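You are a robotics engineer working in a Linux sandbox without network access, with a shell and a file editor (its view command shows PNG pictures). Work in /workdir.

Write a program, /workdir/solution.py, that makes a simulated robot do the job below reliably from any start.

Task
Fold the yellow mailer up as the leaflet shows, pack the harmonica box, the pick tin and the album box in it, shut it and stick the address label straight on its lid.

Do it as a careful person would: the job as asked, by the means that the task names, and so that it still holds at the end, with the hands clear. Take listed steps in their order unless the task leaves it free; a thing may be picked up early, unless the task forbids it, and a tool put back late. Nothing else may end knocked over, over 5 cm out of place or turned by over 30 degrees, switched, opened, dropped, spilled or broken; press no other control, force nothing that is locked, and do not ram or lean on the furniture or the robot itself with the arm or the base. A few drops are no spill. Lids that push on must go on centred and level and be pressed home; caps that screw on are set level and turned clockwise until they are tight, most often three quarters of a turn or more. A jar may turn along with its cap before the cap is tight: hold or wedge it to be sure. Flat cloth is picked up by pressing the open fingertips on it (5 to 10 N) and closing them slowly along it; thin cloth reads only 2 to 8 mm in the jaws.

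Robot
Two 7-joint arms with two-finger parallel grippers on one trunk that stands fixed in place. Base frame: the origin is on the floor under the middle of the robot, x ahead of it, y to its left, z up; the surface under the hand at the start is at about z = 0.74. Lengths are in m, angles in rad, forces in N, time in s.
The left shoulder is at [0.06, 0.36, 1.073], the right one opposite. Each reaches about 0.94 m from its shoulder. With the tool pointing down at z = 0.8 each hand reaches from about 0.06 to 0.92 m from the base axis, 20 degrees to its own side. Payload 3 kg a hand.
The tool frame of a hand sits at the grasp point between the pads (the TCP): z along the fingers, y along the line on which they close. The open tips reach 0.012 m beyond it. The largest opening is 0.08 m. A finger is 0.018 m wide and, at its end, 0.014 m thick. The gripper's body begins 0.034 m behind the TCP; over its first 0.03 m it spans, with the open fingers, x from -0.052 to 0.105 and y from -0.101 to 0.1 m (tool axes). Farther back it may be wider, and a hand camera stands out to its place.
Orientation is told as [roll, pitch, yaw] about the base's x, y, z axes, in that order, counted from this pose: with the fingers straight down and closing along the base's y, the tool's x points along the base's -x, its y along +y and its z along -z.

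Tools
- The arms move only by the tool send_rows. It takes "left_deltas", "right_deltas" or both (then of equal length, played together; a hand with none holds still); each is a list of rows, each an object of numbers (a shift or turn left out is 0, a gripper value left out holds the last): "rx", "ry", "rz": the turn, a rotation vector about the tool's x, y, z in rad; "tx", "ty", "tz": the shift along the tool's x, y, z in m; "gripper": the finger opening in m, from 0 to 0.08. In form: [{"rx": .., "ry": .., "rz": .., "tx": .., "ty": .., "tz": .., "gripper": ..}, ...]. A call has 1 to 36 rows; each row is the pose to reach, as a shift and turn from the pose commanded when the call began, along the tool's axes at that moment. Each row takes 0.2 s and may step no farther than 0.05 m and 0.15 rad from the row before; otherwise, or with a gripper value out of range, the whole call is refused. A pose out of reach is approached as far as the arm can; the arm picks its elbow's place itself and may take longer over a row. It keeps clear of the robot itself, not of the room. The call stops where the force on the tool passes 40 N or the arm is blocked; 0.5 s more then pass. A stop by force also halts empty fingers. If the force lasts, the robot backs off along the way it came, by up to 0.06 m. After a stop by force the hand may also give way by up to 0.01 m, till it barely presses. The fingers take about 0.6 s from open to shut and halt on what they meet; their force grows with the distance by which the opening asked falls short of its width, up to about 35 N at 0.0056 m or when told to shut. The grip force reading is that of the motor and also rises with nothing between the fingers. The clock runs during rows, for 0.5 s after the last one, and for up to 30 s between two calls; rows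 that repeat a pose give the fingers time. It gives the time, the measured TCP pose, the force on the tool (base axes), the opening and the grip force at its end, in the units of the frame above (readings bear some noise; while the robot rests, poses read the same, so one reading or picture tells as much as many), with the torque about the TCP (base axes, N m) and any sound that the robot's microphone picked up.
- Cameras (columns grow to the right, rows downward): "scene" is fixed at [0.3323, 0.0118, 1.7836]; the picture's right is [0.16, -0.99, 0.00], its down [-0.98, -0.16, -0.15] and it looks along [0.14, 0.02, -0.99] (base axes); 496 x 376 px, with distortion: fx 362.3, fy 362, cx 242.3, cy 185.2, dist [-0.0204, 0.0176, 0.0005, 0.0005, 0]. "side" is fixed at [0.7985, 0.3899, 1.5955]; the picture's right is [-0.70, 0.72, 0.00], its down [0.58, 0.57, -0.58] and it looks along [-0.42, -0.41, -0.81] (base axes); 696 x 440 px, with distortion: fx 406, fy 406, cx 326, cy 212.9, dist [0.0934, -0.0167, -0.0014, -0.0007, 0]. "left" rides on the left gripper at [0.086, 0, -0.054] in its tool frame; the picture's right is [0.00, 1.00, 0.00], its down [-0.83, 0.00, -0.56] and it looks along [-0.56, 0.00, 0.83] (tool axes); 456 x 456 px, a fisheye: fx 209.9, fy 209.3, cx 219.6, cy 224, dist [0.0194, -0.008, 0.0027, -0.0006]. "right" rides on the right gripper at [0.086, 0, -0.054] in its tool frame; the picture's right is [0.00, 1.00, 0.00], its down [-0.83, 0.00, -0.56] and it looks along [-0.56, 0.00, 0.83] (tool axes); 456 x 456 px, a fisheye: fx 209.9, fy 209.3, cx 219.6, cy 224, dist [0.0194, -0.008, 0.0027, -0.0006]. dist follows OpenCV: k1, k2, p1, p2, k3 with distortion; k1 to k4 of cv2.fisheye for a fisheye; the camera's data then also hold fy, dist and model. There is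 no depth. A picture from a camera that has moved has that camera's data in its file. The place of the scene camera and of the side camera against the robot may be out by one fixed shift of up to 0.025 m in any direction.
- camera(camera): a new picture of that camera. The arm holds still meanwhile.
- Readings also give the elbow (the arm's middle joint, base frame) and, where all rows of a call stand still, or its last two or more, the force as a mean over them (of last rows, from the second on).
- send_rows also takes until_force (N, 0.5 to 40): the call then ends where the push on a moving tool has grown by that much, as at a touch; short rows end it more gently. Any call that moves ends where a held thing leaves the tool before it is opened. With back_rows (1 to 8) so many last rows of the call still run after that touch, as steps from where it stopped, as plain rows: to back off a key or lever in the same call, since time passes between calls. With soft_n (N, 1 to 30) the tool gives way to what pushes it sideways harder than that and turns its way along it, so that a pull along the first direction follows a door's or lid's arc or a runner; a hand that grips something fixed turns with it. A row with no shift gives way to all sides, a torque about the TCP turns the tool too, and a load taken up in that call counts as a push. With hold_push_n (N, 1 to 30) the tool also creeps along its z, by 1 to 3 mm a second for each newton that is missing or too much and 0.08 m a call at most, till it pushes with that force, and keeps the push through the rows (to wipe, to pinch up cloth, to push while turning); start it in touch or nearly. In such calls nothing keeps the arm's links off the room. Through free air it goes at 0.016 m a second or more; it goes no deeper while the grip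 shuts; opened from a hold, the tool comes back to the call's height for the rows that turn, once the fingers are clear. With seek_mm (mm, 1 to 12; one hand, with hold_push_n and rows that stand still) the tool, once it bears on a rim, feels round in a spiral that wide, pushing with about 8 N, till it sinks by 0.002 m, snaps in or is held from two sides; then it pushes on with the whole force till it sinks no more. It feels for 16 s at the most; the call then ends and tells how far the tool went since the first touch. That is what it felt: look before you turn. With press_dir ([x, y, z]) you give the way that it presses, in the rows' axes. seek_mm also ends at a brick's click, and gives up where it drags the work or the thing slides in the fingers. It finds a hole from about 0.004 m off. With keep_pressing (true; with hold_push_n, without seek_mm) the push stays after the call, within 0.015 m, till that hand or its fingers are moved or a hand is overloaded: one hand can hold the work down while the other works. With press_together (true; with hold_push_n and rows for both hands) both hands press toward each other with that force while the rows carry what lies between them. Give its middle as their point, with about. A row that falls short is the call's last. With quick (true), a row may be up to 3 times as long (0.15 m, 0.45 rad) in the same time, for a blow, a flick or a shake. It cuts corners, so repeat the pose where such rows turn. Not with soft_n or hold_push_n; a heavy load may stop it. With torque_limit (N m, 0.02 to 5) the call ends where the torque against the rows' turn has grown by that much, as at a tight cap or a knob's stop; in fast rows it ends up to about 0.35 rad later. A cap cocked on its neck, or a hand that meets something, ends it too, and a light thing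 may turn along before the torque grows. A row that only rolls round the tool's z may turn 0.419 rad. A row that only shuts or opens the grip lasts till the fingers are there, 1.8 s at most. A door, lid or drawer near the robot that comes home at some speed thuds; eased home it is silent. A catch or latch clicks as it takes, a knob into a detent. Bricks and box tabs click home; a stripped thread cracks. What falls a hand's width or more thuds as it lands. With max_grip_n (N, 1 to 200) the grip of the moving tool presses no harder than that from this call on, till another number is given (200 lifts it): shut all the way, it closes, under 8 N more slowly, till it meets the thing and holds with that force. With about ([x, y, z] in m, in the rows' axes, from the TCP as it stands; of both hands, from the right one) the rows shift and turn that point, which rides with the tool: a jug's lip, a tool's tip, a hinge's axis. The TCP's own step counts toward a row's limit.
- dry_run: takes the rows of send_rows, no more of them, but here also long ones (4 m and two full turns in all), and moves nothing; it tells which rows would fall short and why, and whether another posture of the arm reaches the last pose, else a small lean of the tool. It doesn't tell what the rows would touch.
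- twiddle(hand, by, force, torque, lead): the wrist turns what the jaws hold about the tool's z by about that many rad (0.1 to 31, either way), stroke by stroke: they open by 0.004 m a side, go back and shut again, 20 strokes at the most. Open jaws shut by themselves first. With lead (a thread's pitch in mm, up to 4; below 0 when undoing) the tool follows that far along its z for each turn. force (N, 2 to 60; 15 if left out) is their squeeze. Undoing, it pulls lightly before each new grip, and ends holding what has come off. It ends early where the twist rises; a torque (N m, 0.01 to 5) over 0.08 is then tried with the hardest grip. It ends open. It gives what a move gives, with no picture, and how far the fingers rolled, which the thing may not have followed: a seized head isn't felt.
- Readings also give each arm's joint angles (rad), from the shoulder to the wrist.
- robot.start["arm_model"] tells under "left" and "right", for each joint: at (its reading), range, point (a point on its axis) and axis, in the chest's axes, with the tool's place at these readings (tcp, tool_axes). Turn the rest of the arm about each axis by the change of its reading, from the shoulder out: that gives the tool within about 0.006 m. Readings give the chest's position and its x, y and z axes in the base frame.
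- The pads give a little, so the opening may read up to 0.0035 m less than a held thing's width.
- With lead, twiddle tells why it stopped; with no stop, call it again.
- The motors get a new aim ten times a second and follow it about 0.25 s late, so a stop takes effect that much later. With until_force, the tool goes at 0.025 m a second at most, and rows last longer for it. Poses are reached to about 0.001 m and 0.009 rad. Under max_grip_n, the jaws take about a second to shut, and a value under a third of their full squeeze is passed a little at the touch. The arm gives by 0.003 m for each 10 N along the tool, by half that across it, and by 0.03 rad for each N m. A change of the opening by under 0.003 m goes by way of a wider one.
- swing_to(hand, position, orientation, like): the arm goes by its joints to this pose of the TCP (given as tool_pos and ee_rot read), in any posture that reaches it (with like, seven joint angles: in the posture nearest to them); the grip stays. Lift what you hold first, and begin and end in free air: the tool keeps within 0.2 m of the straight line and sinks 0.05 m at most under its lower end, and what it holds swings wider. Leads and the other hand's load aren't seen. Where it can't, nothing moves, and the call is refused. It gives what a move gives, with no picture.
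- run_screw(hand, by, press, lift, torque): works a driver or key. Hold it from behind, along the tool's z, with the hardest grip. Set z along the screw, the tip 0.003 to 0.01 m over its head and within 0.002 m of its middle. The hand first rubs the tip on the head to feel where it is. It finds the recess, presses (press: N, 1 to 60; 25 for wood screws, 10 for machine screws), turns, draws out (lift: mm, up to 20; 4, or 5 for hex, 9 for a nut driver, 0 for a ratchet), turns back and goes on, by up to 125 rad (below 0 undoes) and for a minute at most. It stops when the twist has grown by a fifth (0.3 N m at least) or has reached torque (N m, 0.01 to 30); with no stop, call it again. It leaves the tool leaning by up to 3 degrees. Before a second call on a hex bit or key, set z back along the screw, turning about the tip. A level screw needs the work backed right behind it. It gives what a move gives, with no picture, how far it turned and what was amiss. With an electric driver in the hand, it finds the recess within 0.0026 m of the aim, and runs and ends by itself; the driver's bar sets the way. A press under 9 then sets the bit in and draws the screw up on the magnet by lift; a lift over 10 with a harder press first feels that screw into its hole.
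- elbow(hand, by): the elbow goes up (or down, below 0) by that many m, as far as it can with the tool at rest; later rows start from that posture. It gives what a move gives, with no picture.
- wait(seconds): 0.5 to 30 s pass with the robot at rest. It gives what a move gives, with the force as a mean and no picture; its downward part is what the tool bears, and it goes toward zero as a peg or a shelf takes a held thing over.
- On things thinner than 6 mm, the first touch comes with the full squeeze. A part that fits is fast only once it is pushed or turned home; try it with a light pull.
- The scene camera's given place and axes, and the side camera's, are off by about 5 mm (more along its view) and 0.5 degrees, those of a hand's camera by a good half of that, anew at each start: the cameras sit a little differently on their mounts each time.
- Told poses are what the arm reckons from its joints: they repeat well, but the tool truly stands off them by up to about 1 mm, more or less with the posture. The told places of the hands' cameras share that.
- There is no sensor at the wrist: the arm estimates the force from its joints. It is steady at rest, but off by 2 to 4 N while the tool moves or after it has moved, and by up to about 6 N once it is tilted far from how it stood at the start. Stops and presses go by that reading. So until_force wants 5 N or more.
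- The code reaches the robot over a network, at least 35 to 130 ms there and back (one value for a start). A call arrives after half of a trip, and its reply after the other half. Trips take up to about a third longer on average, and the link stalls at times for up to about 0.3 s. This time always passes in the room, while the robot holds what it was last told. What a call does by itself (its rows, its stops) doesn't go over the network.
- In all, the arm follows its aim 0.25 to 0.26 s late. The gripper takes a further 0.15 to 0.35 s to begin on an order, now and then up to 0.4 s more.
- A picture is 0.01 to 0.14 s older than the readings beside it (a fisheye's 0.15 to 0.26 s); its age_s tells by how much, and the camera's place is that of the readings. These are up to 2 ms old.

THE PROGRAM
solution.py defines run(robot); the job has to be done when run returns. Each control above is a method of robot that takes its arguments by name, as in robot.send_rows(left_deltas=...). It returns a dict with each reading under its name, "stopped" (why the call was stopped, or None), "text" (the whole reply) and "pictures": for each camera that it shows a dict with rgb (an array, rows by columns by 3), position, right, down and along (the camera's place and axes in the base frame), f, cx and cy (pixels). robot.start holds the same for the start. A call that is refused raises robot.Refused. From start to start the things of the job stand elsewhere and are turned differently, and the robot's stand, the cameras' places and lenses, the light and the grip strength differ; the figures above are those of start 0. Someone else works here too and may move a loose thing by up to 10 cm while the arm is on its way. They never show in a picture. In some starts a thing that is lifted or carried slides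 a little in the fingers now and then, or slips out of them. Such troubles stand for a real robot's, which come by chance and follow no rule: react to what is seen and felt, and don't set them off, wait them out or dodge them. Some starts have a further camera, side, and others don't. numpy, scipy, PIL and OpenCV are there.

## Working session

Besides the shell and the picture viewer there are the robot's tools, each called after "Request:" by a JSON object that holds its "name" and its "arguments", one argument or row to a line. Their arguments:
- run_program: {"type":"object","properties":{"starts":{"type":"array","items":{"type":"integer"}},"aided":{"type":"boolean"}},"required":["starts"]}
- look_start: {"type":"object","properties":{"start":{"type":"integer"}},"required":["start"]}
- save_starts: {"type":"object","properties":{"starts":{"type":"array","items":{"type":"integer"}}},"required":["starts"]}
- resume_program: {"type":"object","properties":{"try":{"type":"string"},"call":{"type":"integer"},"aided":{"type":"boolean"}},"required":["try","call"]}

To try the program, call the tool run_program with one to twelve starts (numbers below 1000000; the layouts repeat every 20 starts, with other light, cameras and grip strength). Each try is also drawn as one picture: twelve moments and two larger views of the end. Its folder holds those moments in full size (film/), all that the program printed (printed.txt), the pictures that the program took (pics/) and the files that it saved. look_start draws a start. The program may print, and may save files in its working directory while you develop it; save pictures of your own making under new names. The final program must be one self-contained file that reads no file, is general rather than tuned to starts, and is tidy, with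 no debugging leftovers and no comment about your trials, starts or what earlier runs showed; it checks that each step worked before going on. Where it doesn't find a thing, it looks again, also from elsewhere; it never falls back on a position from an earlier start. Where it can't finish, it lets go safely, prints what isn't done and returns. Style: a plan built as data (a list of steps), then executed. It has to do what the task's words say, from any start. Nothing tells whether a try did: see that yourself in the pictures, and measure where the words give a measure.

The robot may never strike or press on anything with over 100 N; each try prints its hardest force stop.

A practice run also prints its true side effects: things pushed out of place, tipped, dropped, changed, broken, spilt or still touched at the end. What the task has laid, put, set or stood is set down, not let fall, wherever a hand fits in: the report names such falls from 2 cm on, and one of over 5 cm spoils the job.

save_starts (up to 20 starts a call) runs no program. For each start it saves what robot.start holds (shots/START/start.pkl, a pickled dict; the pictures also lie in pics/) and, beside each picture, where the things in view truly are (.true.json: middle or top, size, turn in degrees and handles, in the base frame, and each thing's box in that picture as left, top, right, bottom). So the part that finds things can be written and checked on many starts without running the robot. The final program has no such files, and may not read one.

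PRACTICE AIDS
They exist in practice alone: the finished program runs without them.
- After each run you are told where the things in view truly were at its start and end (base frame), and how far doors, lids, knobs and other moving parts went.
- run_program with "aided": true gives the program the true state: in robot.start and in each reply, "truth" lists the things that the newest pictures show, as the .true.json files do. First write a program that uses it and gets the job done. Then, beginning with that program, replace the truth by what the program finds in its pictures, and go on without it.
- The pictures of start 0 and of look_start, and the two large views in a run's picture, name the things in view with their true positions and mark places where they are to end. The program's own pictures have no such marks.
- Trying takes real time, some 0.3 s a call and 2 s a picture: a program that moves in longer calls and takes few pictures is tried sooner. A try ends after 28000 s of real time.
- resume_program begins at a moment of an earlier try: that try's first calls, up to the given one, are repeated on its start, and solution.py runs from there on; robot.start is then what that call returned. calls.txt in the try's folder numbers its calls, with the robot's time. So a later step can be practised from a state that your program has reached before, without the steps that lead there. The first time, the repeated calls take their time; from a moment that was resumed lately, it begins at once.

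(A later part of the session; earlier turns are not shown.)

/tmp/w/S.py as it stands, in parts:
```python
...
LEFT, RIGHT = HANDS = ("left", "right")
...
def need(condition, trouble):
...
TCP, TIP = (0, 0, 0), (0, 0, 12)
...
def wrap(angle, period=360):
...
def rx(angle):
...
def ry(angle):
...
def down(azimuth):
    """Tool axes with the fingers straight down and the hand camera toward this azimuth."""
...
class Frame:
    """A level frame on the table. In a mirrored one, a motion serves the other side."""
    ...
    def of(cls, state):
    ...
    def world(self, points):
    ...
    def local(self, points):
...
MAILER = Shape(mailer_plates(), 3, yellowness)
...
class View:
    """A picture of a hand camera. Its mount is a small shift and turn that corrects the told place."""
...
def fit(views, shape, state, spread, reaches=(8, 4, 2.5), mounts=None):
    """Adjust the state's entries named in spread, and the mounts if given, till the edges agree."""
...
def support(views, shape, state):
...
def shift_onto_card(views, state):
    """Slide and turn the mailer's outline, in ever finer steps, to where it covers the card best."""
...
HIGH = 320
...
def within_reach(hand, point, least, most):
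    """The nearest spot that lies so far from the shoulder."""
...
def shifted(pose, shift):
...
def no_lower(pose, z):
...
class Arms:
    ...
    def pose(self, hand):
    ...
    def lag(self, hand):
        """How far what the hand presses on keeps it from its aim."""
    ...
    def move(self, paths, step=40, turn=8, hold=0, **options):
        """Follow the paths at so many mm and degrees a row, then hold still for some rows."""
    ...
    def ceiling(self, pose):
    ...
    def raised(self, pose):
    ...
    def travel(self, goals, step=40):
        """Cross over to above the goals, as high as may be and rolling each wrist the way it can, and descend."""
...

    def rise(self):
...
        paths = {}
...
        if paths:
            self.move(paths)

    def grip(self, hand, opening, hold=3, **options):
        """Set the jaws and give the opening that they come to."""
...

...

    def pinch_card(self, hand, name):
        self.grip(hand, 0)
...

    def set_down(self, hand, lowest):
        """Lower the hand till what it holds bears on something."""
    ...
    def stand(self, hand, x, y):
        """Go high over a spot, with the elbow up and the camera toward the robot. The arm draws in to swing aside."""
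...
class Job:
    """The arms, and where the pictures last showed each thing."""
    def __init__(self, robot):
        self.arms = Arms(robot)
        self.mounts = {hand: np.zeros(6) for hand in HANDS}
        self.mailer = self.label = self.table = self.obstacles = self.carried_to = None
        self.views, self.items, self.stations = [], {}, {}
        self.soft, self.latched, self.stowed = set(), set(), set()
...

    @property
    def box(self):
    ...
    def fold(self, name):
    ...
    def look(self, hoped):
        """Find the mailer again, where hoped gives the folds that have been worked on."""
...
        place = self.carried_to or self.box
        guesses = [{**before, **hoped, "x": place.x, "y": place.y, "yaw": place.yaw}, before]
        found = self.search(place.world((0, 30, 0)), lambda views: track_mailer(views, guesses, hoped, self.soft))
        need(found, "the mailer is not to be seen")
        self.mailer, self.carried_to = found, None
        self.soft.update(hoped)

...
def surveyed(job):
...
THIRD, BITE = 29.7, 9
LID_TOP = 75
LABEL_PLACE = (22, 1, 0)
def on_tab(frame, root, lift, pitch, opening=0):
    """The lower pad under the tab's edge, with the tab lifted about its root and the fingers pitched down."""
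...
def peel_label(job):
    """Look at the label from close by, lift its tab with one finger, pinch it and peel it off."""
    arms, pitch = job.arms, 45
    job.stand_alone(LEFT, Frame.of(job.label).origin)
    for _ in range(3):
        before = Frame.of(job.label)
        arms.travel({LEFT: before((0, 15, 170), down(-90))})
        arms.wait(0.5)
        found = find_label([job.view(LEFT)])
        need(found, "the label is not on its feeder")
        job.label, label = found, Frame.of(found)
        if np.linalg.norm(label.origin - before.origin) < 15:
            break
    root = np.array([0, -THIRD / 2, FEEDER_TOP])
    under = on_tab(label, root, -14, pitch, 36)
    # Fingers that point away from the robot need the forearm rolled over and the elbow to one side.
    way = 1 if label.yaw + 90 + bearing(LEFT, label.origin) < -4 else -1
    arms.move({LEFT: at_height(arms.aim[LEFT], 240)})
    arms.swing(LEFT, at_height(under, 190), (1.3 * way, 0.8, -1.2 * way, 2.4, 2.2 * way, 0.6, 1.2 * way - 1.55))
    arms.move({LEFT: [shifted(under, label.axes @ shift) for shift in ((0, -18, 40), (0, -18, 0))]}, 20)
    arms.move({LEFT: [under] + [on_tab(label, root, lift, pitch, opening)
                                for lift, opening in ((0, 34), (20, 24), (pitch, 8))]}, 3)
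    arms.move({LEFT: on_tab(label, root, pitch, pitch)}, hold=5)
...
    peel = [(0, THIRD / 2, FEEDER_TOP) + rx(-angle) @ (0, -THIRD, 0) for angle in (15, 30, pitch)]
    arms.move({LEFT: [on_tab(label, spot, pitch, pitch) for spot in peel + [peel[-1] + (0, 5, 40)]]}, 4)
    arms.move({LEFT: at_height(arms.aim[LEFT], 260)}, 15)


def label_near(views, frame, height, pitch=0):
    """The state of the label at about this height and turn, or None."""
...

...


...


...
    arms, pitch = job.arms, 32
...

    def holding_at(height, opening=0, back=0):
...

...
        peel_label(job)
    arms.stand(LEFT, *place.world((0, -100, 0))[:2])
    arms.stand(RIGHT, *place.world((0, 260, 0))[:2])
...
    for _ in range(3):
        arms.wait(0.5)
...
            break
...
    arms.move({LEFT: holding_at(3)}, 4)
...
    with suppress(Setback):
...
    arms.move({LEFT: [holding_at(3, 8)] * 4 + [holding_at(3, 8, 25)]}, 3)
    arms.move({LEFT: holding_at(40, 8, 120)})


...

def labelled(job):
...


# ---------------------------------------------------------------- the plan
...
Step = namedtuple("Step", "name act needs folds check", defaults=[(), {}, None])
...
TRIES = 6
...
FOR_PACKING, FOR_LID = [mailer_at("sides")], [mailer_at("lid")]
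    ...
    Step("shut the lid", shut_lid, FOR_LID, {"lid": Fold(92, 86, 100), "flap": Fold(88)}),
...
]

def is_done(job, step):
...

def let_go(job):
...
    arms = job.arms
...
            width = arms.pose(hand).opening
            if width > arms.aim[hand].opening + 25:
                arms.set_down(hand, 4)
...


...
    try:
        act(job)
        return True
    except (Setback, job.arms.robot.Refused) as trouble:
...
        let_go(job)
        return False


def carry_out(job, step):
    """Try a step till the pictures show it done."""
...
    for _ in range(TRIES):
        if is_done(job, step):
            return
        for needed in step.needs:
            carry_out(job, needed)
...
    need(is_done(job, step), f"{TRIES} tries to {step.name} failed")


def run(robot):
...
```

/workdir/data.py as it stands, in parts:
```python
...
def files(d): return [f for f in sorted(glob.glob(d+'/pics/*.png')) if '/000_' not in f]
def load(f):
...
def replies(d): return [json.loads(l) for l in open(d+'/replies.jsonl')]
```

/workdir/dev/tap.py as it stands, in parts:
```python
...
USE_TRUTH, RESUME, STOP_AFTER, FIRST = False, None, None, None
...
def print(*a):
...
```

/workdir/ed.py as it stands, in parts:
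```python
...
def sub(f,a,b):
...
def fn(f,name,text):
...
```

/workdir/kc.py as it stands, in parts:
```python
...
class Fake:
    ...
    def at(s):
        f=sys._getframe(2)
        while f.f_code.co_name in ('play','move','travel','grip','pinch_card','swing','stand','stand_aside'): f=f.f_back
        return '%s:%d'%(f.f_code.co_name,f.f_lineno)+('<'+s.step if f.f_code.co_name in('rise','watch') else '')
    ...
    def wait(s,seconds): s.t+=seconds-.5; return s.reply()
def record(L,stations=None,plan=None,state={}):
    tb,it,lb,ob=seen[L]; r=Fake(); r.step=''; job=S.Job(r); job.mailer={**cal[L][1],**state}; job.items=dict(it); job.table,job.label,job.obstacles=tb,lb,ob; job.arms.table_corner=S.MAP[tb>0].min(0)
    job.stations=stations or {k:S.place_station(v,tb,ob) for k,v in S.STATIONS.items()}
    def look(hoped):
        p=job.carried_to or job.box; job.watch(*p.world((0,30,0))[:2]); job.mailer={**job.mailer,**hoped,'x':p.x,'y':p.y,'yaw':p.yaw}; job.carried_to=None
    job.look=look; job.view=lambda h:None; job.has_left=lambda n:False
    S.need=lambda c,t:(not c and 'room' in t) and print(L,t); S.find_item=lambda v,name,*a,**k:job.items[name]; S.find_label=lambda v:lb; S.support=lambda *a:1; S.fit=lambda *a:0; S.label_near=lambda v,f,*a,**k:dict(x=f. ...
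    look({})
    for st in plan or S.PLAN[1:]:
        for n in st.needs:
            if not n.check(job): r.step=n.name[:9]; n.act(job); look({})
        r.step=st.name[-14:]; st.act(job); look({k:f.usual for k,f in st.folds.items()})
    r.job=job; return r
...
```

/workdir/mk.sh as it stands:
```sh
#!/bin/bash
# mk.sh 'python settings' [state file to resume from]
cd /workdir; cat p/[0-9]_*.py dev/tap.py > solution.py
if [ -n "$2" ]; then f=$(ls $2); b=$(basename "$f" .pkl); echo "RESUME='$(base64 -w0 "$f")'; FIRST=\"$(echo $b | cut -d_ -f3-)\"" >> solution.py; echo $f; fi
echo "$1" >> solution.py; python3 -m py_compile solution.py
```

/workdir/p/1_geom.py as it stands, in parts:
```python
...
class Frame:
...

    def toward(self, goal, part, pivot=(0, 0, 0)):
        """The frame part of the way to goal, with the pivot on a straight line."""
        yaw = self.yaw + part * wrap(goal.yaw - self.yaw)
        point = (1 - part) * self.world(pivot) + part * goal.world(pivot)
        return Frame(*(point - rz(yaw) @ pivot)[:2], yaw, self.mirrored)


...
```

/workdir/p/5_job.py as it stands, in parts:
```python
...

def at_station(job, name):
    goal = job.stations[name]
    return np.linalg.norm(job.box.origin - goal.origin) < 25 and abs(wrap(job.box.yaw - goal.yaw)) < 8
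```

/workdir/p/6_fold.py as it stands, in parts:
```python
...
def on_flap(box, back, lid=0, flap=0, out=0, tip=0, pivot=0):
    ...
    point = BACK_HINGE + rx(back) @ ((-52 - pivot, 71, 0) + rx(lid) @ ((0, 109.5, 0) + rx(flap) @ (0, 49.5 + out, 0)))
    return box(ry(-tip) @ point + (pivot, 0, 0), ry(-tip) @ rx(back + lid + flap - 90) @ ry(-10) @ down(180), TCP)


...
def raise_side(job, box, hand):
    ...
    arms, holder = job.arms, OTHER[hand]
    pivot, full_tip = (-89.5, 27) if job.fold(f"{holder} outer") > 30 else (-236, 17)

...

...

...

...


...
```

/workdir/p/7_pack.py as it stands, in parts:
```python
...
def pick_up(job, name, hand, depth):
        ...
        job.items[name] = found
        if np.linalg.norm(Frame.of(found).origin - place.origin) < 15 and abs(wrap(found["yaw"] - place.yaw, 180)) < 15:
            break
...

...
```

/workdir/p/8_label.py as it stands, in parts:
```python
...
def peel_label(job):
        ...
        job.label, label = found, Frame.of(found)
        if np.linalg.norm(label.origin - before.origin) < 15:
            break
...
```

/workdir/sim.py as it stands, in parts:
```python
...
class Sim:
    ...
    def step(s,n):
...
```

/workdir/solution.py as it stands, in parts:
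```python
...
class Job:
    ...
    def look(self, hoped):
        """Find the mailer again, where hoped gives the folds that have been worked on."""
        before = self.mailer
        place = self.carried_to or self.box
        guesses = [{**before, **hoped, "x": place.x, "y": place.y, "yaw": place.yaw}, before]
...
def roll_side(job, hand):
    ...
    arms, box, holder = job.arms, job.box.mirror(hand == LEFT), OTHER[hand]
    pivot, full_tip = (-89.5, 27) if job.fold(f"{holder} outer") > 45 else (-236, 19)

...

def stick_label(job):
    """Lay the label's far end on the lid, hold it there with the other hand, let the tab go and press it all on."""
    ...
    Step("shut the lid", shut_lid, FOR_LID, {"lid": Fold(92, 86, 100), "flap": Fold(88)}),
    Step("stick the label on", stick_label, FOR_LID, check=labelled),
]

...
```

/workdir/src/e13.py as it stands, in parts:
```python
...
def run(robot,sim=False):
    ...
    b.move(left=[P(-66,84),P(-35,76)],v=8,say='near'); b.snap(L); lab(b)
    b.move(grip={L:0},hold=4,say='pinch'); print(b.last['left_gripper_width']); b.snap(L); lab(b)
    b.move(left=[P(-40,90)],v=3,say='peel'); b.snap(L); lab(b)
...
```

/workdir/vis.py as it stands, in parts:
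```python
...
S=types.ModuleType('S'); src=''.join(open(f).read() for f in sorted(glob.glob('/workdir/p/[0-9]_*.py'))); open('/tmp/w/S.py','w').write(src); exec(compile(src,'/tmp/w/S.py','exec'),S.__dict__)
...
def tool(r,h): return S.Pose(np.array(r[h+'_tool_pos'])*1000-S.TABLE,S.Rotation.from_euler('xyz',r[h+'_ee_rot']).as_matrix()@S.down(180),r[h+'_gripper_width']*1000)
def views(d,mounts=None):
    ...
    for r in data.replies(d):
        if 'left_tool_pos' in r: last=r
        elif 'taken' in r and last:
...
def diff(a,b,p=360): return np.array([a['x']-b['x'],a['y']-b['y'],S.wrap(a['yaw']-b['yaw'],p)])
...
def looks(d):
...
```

View /workdir/v/m.png

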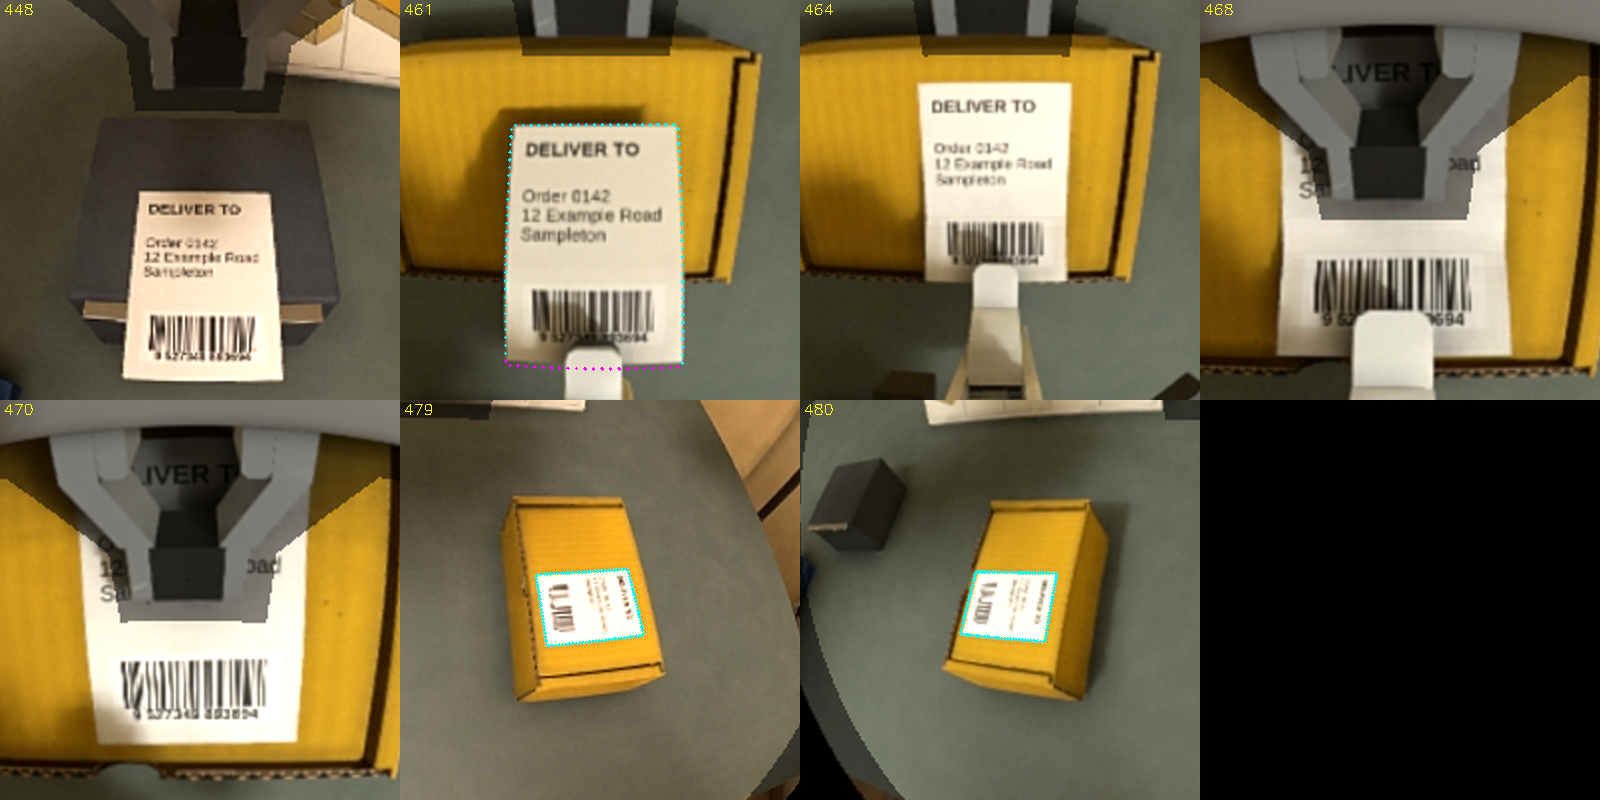

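```bash
cd /workdir && python3 - <<'EOF'
from ed import *
fn(8,'stick_label','''
def holds_label(arms):
    return 0.15 < arms.pose(LEFT).opening < 1


def presser(frame, y, height):
    return frame((0, y, LID_TOP + height), rx(-55) @ down(-90), (-8, 0, 12), 0)


def lay_label(job):
    """Line the label up over the lid, lay its far end down, hold that with the other hand and let the tab go."""
    arms, pitch = job.arms, 32
    grip = place = Frame(*job.box.world(LABEL_PLACE)[:2], job.box.yaw)

    def holding_at(height, opening=0, back=0):
        return on_tab(grip, (0, -THIRD / 2, LID_TOP + height) + rx(-pitch) @ (0, -back, 0), pitch, pitch, opening)

    if not holds_label(arms):
        peel_label(job)
    arms.stand(LEFT, *place.world((0, -100, 0))[:2])
    arms.stand(RIGHT, *place.world((0, 260, 0))[:2])
    arms.travel({LEFT: holding_at(50), RIGHT: presser(place, 75, 50)}, 20)
    for _ in range(3):
        arms.wait(0.5)
        view = job.view(RIGHT)
        held = label_near([view], place, LID_TOP + 41, -pitch - 3)
        need(held, "the label does not show in the jaws")
        need(support([view], MAILER, fit([view], MAILER, job.mailer, {"x": 2, "y": 2})) > 0.4, "the mailer has moved")
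        landing = Frame(*Frame.of(held).world((0, 6.5, 0))[:2], held["yaw"])
        if np.linalg.norm(landing.origin - place.origin) < 2.5 and abs(wrap(landing.yaw - place.yaw)) < 1.5:
            break
        grip = Frame(*place.world(landing.local(grip.origin))[:2], grip.yaw + place.yaw - landing.yaw)
        arms.move({LEFT: holding_at(50)}, 5)
    arms.move({LEFT: holding_at(3)}, 4)
    arms.move({RIGHT: presser(place, THIRD, 8)}, 15)
    with suppress(Setback):
        arms.move({RIGHT: [presser(place, *spot) for spot in ((THIRD, -5), (THIRD, 5), (5, 5), (5, -5))]}, 1.5)
    arms.move({LEFT: [holding_at(3, 8)] * 4 + [holding_at(3, 8, 25)]}, 3)
    arms.move({LEFT: holding_at(40, 8, 120)})


def label_on_lid(job):
    return label_near(job.views, job.box, LID_TOP)


def press_label(job):
    """Press on each third of the label."""
    arms, found = job.arms, label_on_lid(job)
    need(found, "the label does not show on the lid")
    place = Frame.of(found)
    arms.travel({RIGHT: presser(place, THIRD, 25)})
    for y in (THIRD, 0, -THIRD):
        arms.move({RIGHT: presser(place, y, 5)}, 10)
        arms.move({RIGHT: presser(place, y, -6.5 + y / 20)}, 1.2, hold=3)
        need(arms.lag(RIGHT)[2] > 1.5, "the fingers do not meet the label")
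        arms.move({RIGHT: presser(place, y, 8)}, 5)
    job.label_pressed = True
''')
fn(8,'labelled','''
def labelled(job):
    found = job.label_pressed and label_on_lid(job)
    return found and abs(wrap(found["yaw"] - job.box.yaw)) < 8
''')
sub(8,'''    arms.move({LEFT: on_tab(label, root, pitch, pitch)}, hold=5)
''','''    arms.move({LEFT: on_tab(label, root, pitch, pitch)}, hold=5)
    need(holds_label(arms), "the label's tab is not in the jaws")
''')
sub(9,'''    Step("stick the label on", stick_label, FOR_LID, check=labelled),
''','''    Step("lay the label on the lid", lay_label, FOR_LID, check=label_on_lid),
    Step("press the label down", press_label, check=labelled),
''')
sub(5,'''self.stowed = set(), set(), set()
''','''self.stowed = set(), set(), set()
        self.label_pressed = False
''')
sub(5,'''        before = self.mailer
''','''        locked = {f"{side} {part}" for side in self.latched for part in ("outer", "top", "inner")} - set(hoped)
        self.soft -= locked
        before = {**self.mailer, **dict.fromkeys(locked, 90)}
''')
fn(3,'rise','''
    def rise(self):
        """Lift the hands, keeping them from folding in toward the shoulders."""
        paths = {}
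        for hand, aim in self.aim.items():
            if aim.point[2] < HIGH:
                eased = aim._replace(point=np.r_[within_reach(hand, aim.point, 330, 760), aim.point[2] + 30])
                paths[hand] = [eased, no_lower(eased, self.ceiling(eased)), self.raised(eased)]
        if paths:
            self.move(paths)
''')
fn(9,'let_go','''
def let_go(job):
    """Set down what the hands hold, ease the jaws and back out; a hand that holds the card goes last."""
    arms = job.arms
    low = [hand for hand in HANDS if arms.aim[hand].point[2] < HIGH]
    for hand in sorted(low, key=arms.pinches_card):
        with suppress(Setback, arms.robot.Refused):
            width = arms.pose(hand).opening
            if width > arms.aim[hand].opening + 25:
                arms.set_down(hand, 4)
            if width > arms.aim[hand].opening + 1:
                arms.grip(hand, min(80, max(30, width + 12)), max_grip_n=200)
            arms.move({hand: shifted(arms.aim[hand], -60 * arms.aim[hand].axes[:, 2])}, 10)


def attempt(job, name, act):
    """Act, and let go if that goes wrong."""
    try:
        act(job)
        return True
    except (Setback, job.arms.robot.Refused) as trouble:
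        print(f"{name}: {trouble}")
        let_go(job)
        return False
''')
fn(9,'carry_out','''
def carry_out(job, step):
    """Try a step till the pictures show it done."""
    look = partial(Job.look, hoped={name: fold.usual for name, fold in step.folds.items()})
    for _ in range(TRIES):
        if is_done(job, step):
            return
        for needed in step.needs:
            carry_out(job, needed)
        attempt(job, step.name, step.act)
        need(not surveyed(job) or any(attempt(job, "look", look) for _ in range(2)), "the mailer is lost from sight")
    need(is_done(job, step), f"{TRIES} tries to {step.name} failed")
''')
fn(3,'pinch_card','''
    def pinches_card(self, hand):
        return 1 < self.pose(hand).opening < 6

    def pinch_card(self, hand, name):
        self.grip(hand, 0)
        need(self.pinches_card(hand), f"the {name} is not in the jaws")
''')
sub('/workdir/kc.py',"S.label_near=lambda","S.support=lambda *a:1; S.fit=lambda *a:0; S.label_near=lambda")
EOF
python3 - <<'EOF'
from vis import *
d='runs/032_start102'; L=looks(d); M={h:np.array(m) for h,m in L[480]['mounts'].items()}
R={r['n']:r for r in data.replies(d)}; F=data.files(d); k=0; last=None; P={}
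for n,r in R.items():
    if 'left_tool_pos' in r: last=r
    for h in r['shown']: P[n]=(h,F[k],last); k+=1
h,f,last=P[461]; v=S.View(h,data.load(f),tool(last,h),M[h]); st=L[443]['found']
for dx,dy in ((0,0),(2,2),(-2,-2),(10,0),(0,10),(-10,0),(0,-10),(30,0),(0,30),(-30,0),(0,-30),(50,50)):
    s0={**st,'x':st['x']+dx,'y':st['y']+dy}; s=S.fit([v],S.MAILER,s0,{'x':2,'y':2}); s2=S.shift_onto_card([v],s0); print((dx,dy),'%.2f'%S.support([v],S.MAILER,s),diff(s,st),diff(s2,st))
print(sorted({r['left_gripper_width'] for r in R.values() if r.get('left_gripper_width',1)<.001}))
EOF
python3 kc.py | cut -c1-200
```

```text
(0, 0) 0.45 [0.1  1.34 0.  ] [ 6.   0.  -1.2]
(2, 2) 0.49 [7.78 1.21 0.  ] [ 8.  -1.  -1.2]
(-2, -2) 0.44 [0.05 1.32 0.  ] [ 7. -2.  0.]
(10, 0) 0.45 [7.93 0.78 0.  ] [7. 0. 0.]
(0, 10) 0.43 [0.09 1.46 0.  ] [6.  1.  1.2]
(-10, 0) 0.31 [-13.69  -0.78   0.  ] [8. 0. 0.]
(0, -10) 0.48 [0.09 1.15 0.  ] [ 6.  -1.  -1.2]
(30, 0) 0.31 [20.35 -0.81  0.  ] [ 6.   0.  -1.2]
(0, 30) 0.12 [-0.07 30.19  0.  ] [ 6.   0.  -1.2]
(-30, 0) 0.13 [-29.33  -1.09   0.  ] [ 6.   0.  -1.2]
(0, -30) 0.17 [  0.13 -30.35   0.  ] [ 6.   0.  -1.2]
(50, 50) 0.07 [48.47 54.76  0.  ] [ 8.  -1.  -1.2]
[0.0, 0.0003]
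sim s 1223 calls 502
pick_up:1307                       gap82        4:2  
raise_front_wall:951               gap55        10:-2  
raise_front_wall:952               gap55        10:0  
raise_front_wall:953               gap55        10:0  
raise_front_wall:957               gap55        10:2  
raise_front_wall:960               gap55        10:-9  
raise_front_wall:963               gap55        10:2  
take_front_middle:1053             l q4         10:49  
raise_front_wall:963               l lim j6     1:1  
hold_side_chain:999                l jump       9:-147  
raise_side:1133                    l feeder     0:3 19:4 2:6  
raise_side:1135                    l feeder     2:7  
raise_side:1133                    lamp         9:11 17:13 6:23  
raise_side:1135                    lamp         9:11 17:13 6:23  
raise_side:1137                    lamp         9:11 17:13 6:23  
pick_up:1307                       lamp         15:20 18:21  
```

```bash
cd /workdir && python3 - <<'EOF'
from ed import *
sub(6,'(-236, 17)','(-236, 19)')
sub(6,'''    return box(ry(-tip) @ point + (pivot, 0, 0), ry(-tip) @ rx(back + lid + flap - 90) @ ry(-10) @ down(180), TCP)''','''    axes = ry(-tip) @ rx(back + lid + flap - 90) @ ry(-3 if box.mirrored else -10) @ down(180)
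    return box(ry(-tip) @ point + (pivot, 0, 0), axes, TCP)''')
sub(8,'''        need(support([view], MAILER, fit([view], MAILER, job.mailer, {"x": 2, "y": 2})) > 0.4, "the mailer has moved")
''','''        need(Frame.of(shift_onto_card([view], job.mailer)).near(job.box, 18, 6), "the mailer has moved")
''')
sub(8,'''np.linalg.norm(landing.origin - place.origin) < 2.5 and abs(wrap(landing.yaw - place.yaw)) < 1.5''','landing.near(place, 2.5, 1.5)')
sub(8,'np.linalg.norm(label.origin - before.origin) < 15','label.near(before, 15, 15)')
sub(7,'''np.linalg.norm(Frame.of(found).origin - place.origin) < 15 and abs(wrap(found["yaw"] - place.yaw, 180)) < 15''','Frame.of(found).near(place, 15, 15, period=180)')
sub(1,'''    def toward(self''','''    def near(self, other, distance, angle, period=360):
        return np.linalg.norm(self.origin - other.origin) < distance and abs(wrap(self.yaw - other.yaw, period)) < angle

    def toward(self''')
fn(5,'at_station','''
def at_station(job, name):
    return job.box.near(job.stations[name], 25, 8)
''')
sub('/workdir/kc.py',"S.support=lambda *a:1; S.fit=lambda *a:0;","S.shift_onto_card=lambda v,s:s;")
EOF
python3 kc.py 0 2 4 6 9 10 12 17 19| cut -c1-200
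```

```text
sim s 1224 calls 502
pick_up:1310                       gap82        4:2  
raise_front_wall:953               gap55        10:-2  
raise_front_wall:954               gap55        10:0  
raise_front_wall:955               gap55        10:0  
raise_front_wall:959               gap55        10:4  
raise_front_wall:962               gap55        10:-9  
raise_front_wall:965               gap55        10:2  
take_front_middle:1055             l q4         10:49  
hold_side_chain:1001               l jump       9:-147  
raise_side:1136                    lamp         9:4 17:8 6:22 12:24  
raise_side:1138                    lamp         9:4 17:8 6:22 12:24  
raise_side:1140                    lamp         9:4 17:8 6:22 12:24  
```

```bash
cd /workdir && for t in 18 26; do sed -i -E "s/ry\(-[0-9]+ if box.mirrored/ry(-$t if box.mirrored/" p/6_fold.py; echo $t; python3 kc.py 6 9 12 17 | grep -v 'front\|jump'| cut -c1-200; done
```

```text
18
sim s 1232 calls 505
26
sim s 1233 calls 505
```

```bash
cd /workdir && sed -i -E "s/ry\(-[0-9]+ if box.mirrored else -10\)/ry(-17)/" p/6_fold.py; python3 kc.py | cut -c1-200 & python3 /tmp/w/t2.py left | head -2; wait; ./mk.sh 'USE_TRUTH=False'
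```

```text
sim s 1224 calls 502
pick_up:1310                       gap82        4:2  
raise_front_wall:953               gap55        10:-2  
raise_front_wall:954               gap55        10:0  
raise_front_wall:955               gap55        10:0  
raise_front_wall:959               gap55        10:2  
raise_front_wall:962               gap55        10:-9  
raise_front_wall:965               gap55        10:2  
take_front_middle:1055             l q4         10:49  
raise_front_wall:965               l lim j6     1:1  
hold_side_chain:1001               l jump       9:-147  
raise_side:1136                    lamp         9:23 17:24 6:24 12:24  
raise_side:1138                    lamp         9:24 17:24 6:24 12:24  
raise_side:1140                    lamp         9:22 17:23 6:24 12:24  
pick_up:1310                       lamp         15:20 18:21  
left (0, 0, 0) 59/120 ok  32
left (51, 44, 70) 63/116 ok  26
```

Request:
{"name": "run_program", "arguments": {
  "starts": [200,203,204,206,208,209,210,211,212,213,217,218],
  "aided": true
}}

```text
start 200: the program ran to its end; ended at 471 s after 237 calls; force stops 0; side effects: none; picture: runs/033_start200/film.png
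truly, at the start (base frame, m): yellow mailer middle [0.486, 0.079, 0.742], turned 138.0 degrees; harmonica box middle [0.305, -0.247, 0.75], turned 3.0 degrees; yellow mailer inside top [0.483, 0.076, 0.743], turned 138.0 degrees; pick tin middle [0.629, -0.18, 0.748], turned 91.0 degrees; album box middle [0.439, -0.325, 0.748], turned 93.0 degrees; address label middle [0.527, 0.345, 0.815], turned -90.0 degrees; label feeder middle [0.566, 0.345, 0.777], turned -90.0 degrees; yellow mailer right front ear middle [0.465, 0.22, 0.742], turned to -0.0 degrees (shut 90.0, open 0.0); yellow mailer front wall middle [0.548, 0.147, 0.742], turned to -0.0 degrees (shut 90.0, open 0.0); yellow mailer left lid wing middle [0.44, -0.125, 0.742], turned to -0.0 degrees (shut 90.0, open 0.0); yellow mailer right outer wall middle [0.394, 0.162, 0.742], turned to 0.0 degrees (shut 90.0, open 0.0); yellow mailer right wall top middle [0.365, 0.189, 0.742], turned to -0.0 degrees (shut 90.0, open 0.0); yellow mailer left front ear middle [0.628, 0.072, 0.742], turned to -0.0 degrees (shut 90.0, open 0.0); yellow mailer right inner wall middle [0.337, 0.214, 0.742], turned to -0.0 degrees (shut 90.0, open 0.0); yellow mailer left back ear middle [0.507, -0.062, 0.742], turned to -0.0 degrees (shut 90.0, open 0.0); yellow mailer left outer wall middle [0.578, -0.004, 0.742], turned to 0.0 degrees (shut 90.0, open 0.0)
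truly, at the end (base frame, m): yellow mailer middle [0.54, -0.689, 0.079], turned 171.0 degrees; harmonica box middle [0.678, -0.359, 0.75], turned 7.0 degrees; yellow mailer inside top [0.54, -0.685, 0.079], turned 171.0 degrees; pick tin middle [0.285, 0.271, 0.748], turned 45.0 degrees; album box middle [0.752, -0.303, 0.748], turned 90.0 degrees; address label middle [0.527, 0.345, 0.815], turned -90.0 degrees
truly, parts that move: yellow mailer right front ear turns from 90 (shut) to 0 (open) degrees: -0 at the start, -0.4 to -0 on the way, -0.4 at the end; yellow mailer front wall turns from 90 (shut) to 0 (open) degrees: -0 at the start, -0 to 127.5 on the way, 66.3 at the end; yellow mailer left lid wing turns from 90 (shut) to 0 (open) degrees: -0 at the start, -0 to 0.1 on the way, 0.1 at the end; yellow mailer right outer wall turns from 90 (shut) to 0 (open) degrees: 0 at the start, 0 to 1 on the way, 0 at the end; yellow mailer right wall top turns from 90 (shut) to 0 (open) degrees: -0 at the start, -0 to 0.1 on the way, 0 at the end; yellow mailer left front ear turns from 90 (shut) to 0 (open) degrees: -0 at the start, -0.3 to -0 on the way, -0.3 at the end; yellow mailer right inner wall turns from 90 (shut) to 0 (open) degrees: -0 at the start, -0 to -0 on the way, -0 at the end; yellow mailer left back ear turns from 90 (shut) to 0 (open) degrees: -0 at the start, -0 to 0.1 on the way, 0.1 at the end
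Could not crease the back wall: the mailer is lost from sight

start 203: the program ran to its end; ended at 324 s after 174 calls; force stops 0; side effects: none; picture: runs/033_start203/film.png
truly, at the start (base frame, m): yellow mailer middle [0.516, -0.026, 0.742], turned -126.0 degrees; harmonica box middle [0.535, -0.255, 0.75], turned -48.0 degrees; yellow mailer inside top [0.519, -0.028, 0.743], turned -126.0 degrees; pick tin middle [0.701, -0.116, 0.751], turned -154.0 degrees; album box middle [0.653, -0.228, 0.751], turned 143.0 degrees; address label middle [0.692, 0.309, 0.815], turned -102.0 degrees; yellow mailer left front ear middle [0.506, 0.116, 0.741], turned to -0.0 degrees (shut 90.0, open 0.0); yellow mailer left wall top middle [0.611, 0.106, 0.741], turned to -0.0 degrees (shut 90.0, open 0.0); yellow mailer left outer wall middle [0.588, 0.075, 0.742], turned to -0.0 degrees (shut 90.0, open 0.0); yellow mailer left inner wall middle [0.633, 0.137, 0.741], turned to -0.0 degrees (shut 90.0, open 0.0); yellow mailer front wall middle [0.441, 0.027, 0.741], turned to 0.0 degrees (shut 90.0, open 0.0); yellow mailer right back ear middle [0.525, -0.168, 0.741], turned to 0.0 degrees (shut 90.0, open 0.0); yellow mailer right wall top middle [0.421, -0.158, 0.741], turned to -0.0 degrees (shut 90.0, open 0.0); yellow mailer right inner wall middle [0.399, -0.189, 0.741], turned to 0.0 degrees (shut 90.0, open 0.0); yellow mailer right outer wall middle [0.444, -0.127, 0.741], turned to -0.0 degrees (shut 90.0, open 0.0); yellow mailer right lid wing middle [0.604, -0.216, 0.741], turned to 0.0 degrees (shut 90.0, open 0.0)
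truly, at the end (base frame, m): yellow mailer middle [0.516, -0.026, 0.741], turned -126.0 degrees; harmonica box middle [0.735, -0.287, 0.75], turned 180.0 degrees; yellow mailer inside top [0.519, -0.029, 0.743], turned -126.0 degrees; pick tin middle [0.353, 0.168, 0.748], turned 0.0 degrees; album box middle [0.795, -0.224, 0.748], turned 45.0 degrees; address label middle [0.692, 0.309, 0.815], turned -102.0 degrees; yellow mailer left front ear middle [0.507, 0.116, 0.741], turned to -0.0 degrees (shut 90.0, open 0.0); yellow mailer right back ear middle [0.525, -0.168, 0.742], turned to 0.0 degrees (shut 90.0, open 0.0); yellow mailer right wall top middle [0.421, -0.158, 0.742], turned to -0.0 degrees (shut 90.0, open 0.0); yellow mailer right inner wall middle [0.399, -0.189, 0.742], turned to -0.0 degrees (shut 90.0, open 0.0); yellow mailer right outer wall middle [0.444, -0.127, 0.742], turned to 0.0 degrees (shut 90.0, open 0.0); yellow mailer right lid wing middle [0.603, -0.216, 0.742], turned to 0.0 degrees (shut 90.0, open 0.0); yellow mailer left outer wall middle [0.588, 0.075, 0.741], turned to 0.0 degrees (shut 90.0, open 0.0); yellow mailer front wall middle [0.441, 0.027, 0.741], turned to 0.0 degrees (shut 90.0, open 0.0); yellow mailer left wall top middle [0.611, 0.106, 0.741], turned to -0.0 degrees (shut 90.0, open 0.0); yellow mailer left inner wall middle [0.633, 0.137, 0.741], turned to -0.0 degrees (shut 90.0, open 0.0)
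truly, parts that move: yellow mailer left front ear turns from 90 (shut) to 0 (open) degrees: -0 at the start, -0 to -0 on the way, -0 at the end; yellow mailer left wall top turns from 90 (shut) to 0 (open) degrees: -0 at the start, -0 to -0 on the way, -0 at the end; yellow mailer left outer wall turns from 90 (shut) to 0 (open) degrees: -0 at the start, -0 to -0 on the way, 0 at the end; yellow mailer left inner wall turns from 90 (shut) to 0 (open) degrees: -0 at the start, -0 to -0 on the way, -0 at the end; yellow mailer front wall turns from 90 (shut) to 0 (open) degrees: 0 at the start, 0 to 0 on the way, 0 at the end; yellow mailer right back ear turns from 90 (shut) to 0 (open) degrees: 0 at the start, 0 to 0 on the way, 0 at the end; yellow mailer right wall top turns from 90 (shut) to 0 (open) degrees: -0 at the start, -0 to -0 on the way, -0 at the end; yellow mailer right inner wall turns from 90 (shut) to 0 (open) degrees: 0 at the start, 0 to 0 on the way, -0 at the end
Could not raise the front wall: 6 tries to make room failed

start 204: the program ran to its end; ended at 1302 s after 558 calls; force stops 1, the hardest at 40 N; side effects: none; picture: runs/033_start204/film.png
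truly, at the start (base frame, m): yellow mailer middle [0.411, -0.016, 0.742], turned -78.0 degrees; harmonica box middle [0.45, -0.306, 0.75], turned -100.0 degrees; yellow mailer inside top [0.415, -0.015, 0.743], turned -78.0 degrees; pick tin middle [0.27, -0.259, 0.748], turned -56.0 degrees; album box middle [0.363, -0.315, 0.748], turned 69.0 degrees; address label middle [0.587, 0.274, 0.815], turned -105.0 degrees; yellow mailer back wall middle [0.502, 0.004, 0.742], turned to -0.0 degrees (shut 90.0, open 0.0); yellow mailer left back ear middle [0.477, 0.111, 0.742], turned to -0.0 degrees (shut 90.0, open 0.0); yellow mailer lid middle [0.59, 0.023, 0.742], turned to -0.0 degrees (shut 90.0, open 0.0); yellow mailer left outer wall middle [0.385, 0.106, 0.742], turned to 0.0 degrees (shut 90.0, open 0.0); yellow mailer left lid wing middle [0.568, 0.124, 0.742], turned to -0.0 degrees (shut 90.0, open 0.0); yellow mailer left wall top middle [0.377, 0.144, 0.742], turned to -0.0 degrees (shut 90.0, open 0.0); yellow mailer right back ear middle [0.523, -0.104, 0.742], turned to -0.0 degrees (shut 90.0, open 0.0); yellow mailer left inner wall middle [0.369, 0.181, 0.742], turned to -0.0 degrees (shut 90.0, open 0.0); yellow mailer right lid wing middle [0.611, -0.078, 0.742], turned to -0.0 degrees (shut 90.0, open 0.0); yellow mailer front wall middle [0.322, -0.035, 0.742], turned to -0.0 degrees (shut 90.0, open 0.0)
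truly, at the end (base frame, m): yellow mailer middle [0.46, -0.082, 0.741], turned -180.0 degrees; harmonica box middle [0.46, -0.083, 0.769], turned 180.0 degrees; yellow mailer inside top [0.46, -0.086, 0.743], turned -180.0 degrees; pick tin middle [0.435, -0.081, 0.751], turned -90.0 degrees; album box middle [0.486, -0.08, 0.751], turned -90.0 degrees; address label middle [0.437, -0.079, 0.812], turned -178.0 degrees; yellow mailer right wall top middle [0.375, -0.082, 0.813], turned to 89.9 degrees (shut 90.0, open 0.0); yellow mailer lid middle [0.46, -0.084, 0.81], turned to 92.6 degrees (shut 90.0, open 0.0); yellow mailer front wall middle [0.46, -0.026, 0.777], turned to 90.7 degrees (shut 90.0, open 0.0); yellow mailer tuck flap middle [0.46, -0.029, 0.776], turned to 86.9 degrees (shut 90.0, open 0.0); yellow mailer right front ear middle [0.375, -0.051, 0.775], turned to 89.5 degrees (shut 90.0, open 0.0); yellow mailer right lid wing middle [0.386, -0.085, 0.784], turned to 96.5 degrees (shut 90.0, open 0.0); yellow mailer left wall top middle [0.545, -0.082, 0.813], turned to 86.6 degrees (shut 90.0, open 0.0); yellow mailer right inner wall middle [0.379, -0.082, 0.778], turned to 89.5 degrees (shut 90.0, open 0.0); yellow mailer right outer wall middle [0.371, -0.082, 0.777], turned to 89.6 degrees (shut 90.0, open 0.0); yellow mailer back wall middle [0.46, -0.139, 0.777], turned to 89.8 degrees (shut 90.0, open 0.0)
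truly, parts that move: yellow mailer back wall turns from 90 (shut) to 0 (open) degrees: -0 at the start, -0 to 140.8 on the way, 89.8 at the end; yellow mailer left back ear turns from 90 (shut) to 0 (open) degrees: -0 at the start, -9.4 to 143.9 on the way, 89.5 at the end; yellow mailer lid turns from 90 (shut) to 0 (open) degrees: -0 at the start, -87.1 to 93.3 on the way, 92.6 at the end; yellow mailer left outer wall turns from 90 (shut) to 0 (open) degrees: 0 at the start, 0 to 90.4 on the way, 89.6 at the end; yellow mailer left lid wing turns from 90 (shut) to 0 (open) degrees: -0 at the start, -0 to 164.9 on the way, 96 at the end; yellow mailer left wall top turns from 90 (shut) to 0 (open) degrees: -0 at the start, -0 to 88.3 on the way, 86.6 at the end; yellow mailer right back ear turns from 90 (shut) to 0 (open) degrees: -0 at the start, -9.4 to 144 on the way, 89.5 at the end; yellow mailer left inner wall turns from 90 (shut) to 0 (open) degrees: -0 at the start, -0 to 122 on the way, 92.8 at the end
The mailer is folded, packed, shut and labelled.

start 206: the program ran to its end; ended at 578 s after 273 calls; force stops 3, the hardest at 40 N; side effects: none; picture: runs/033_start206/film.png
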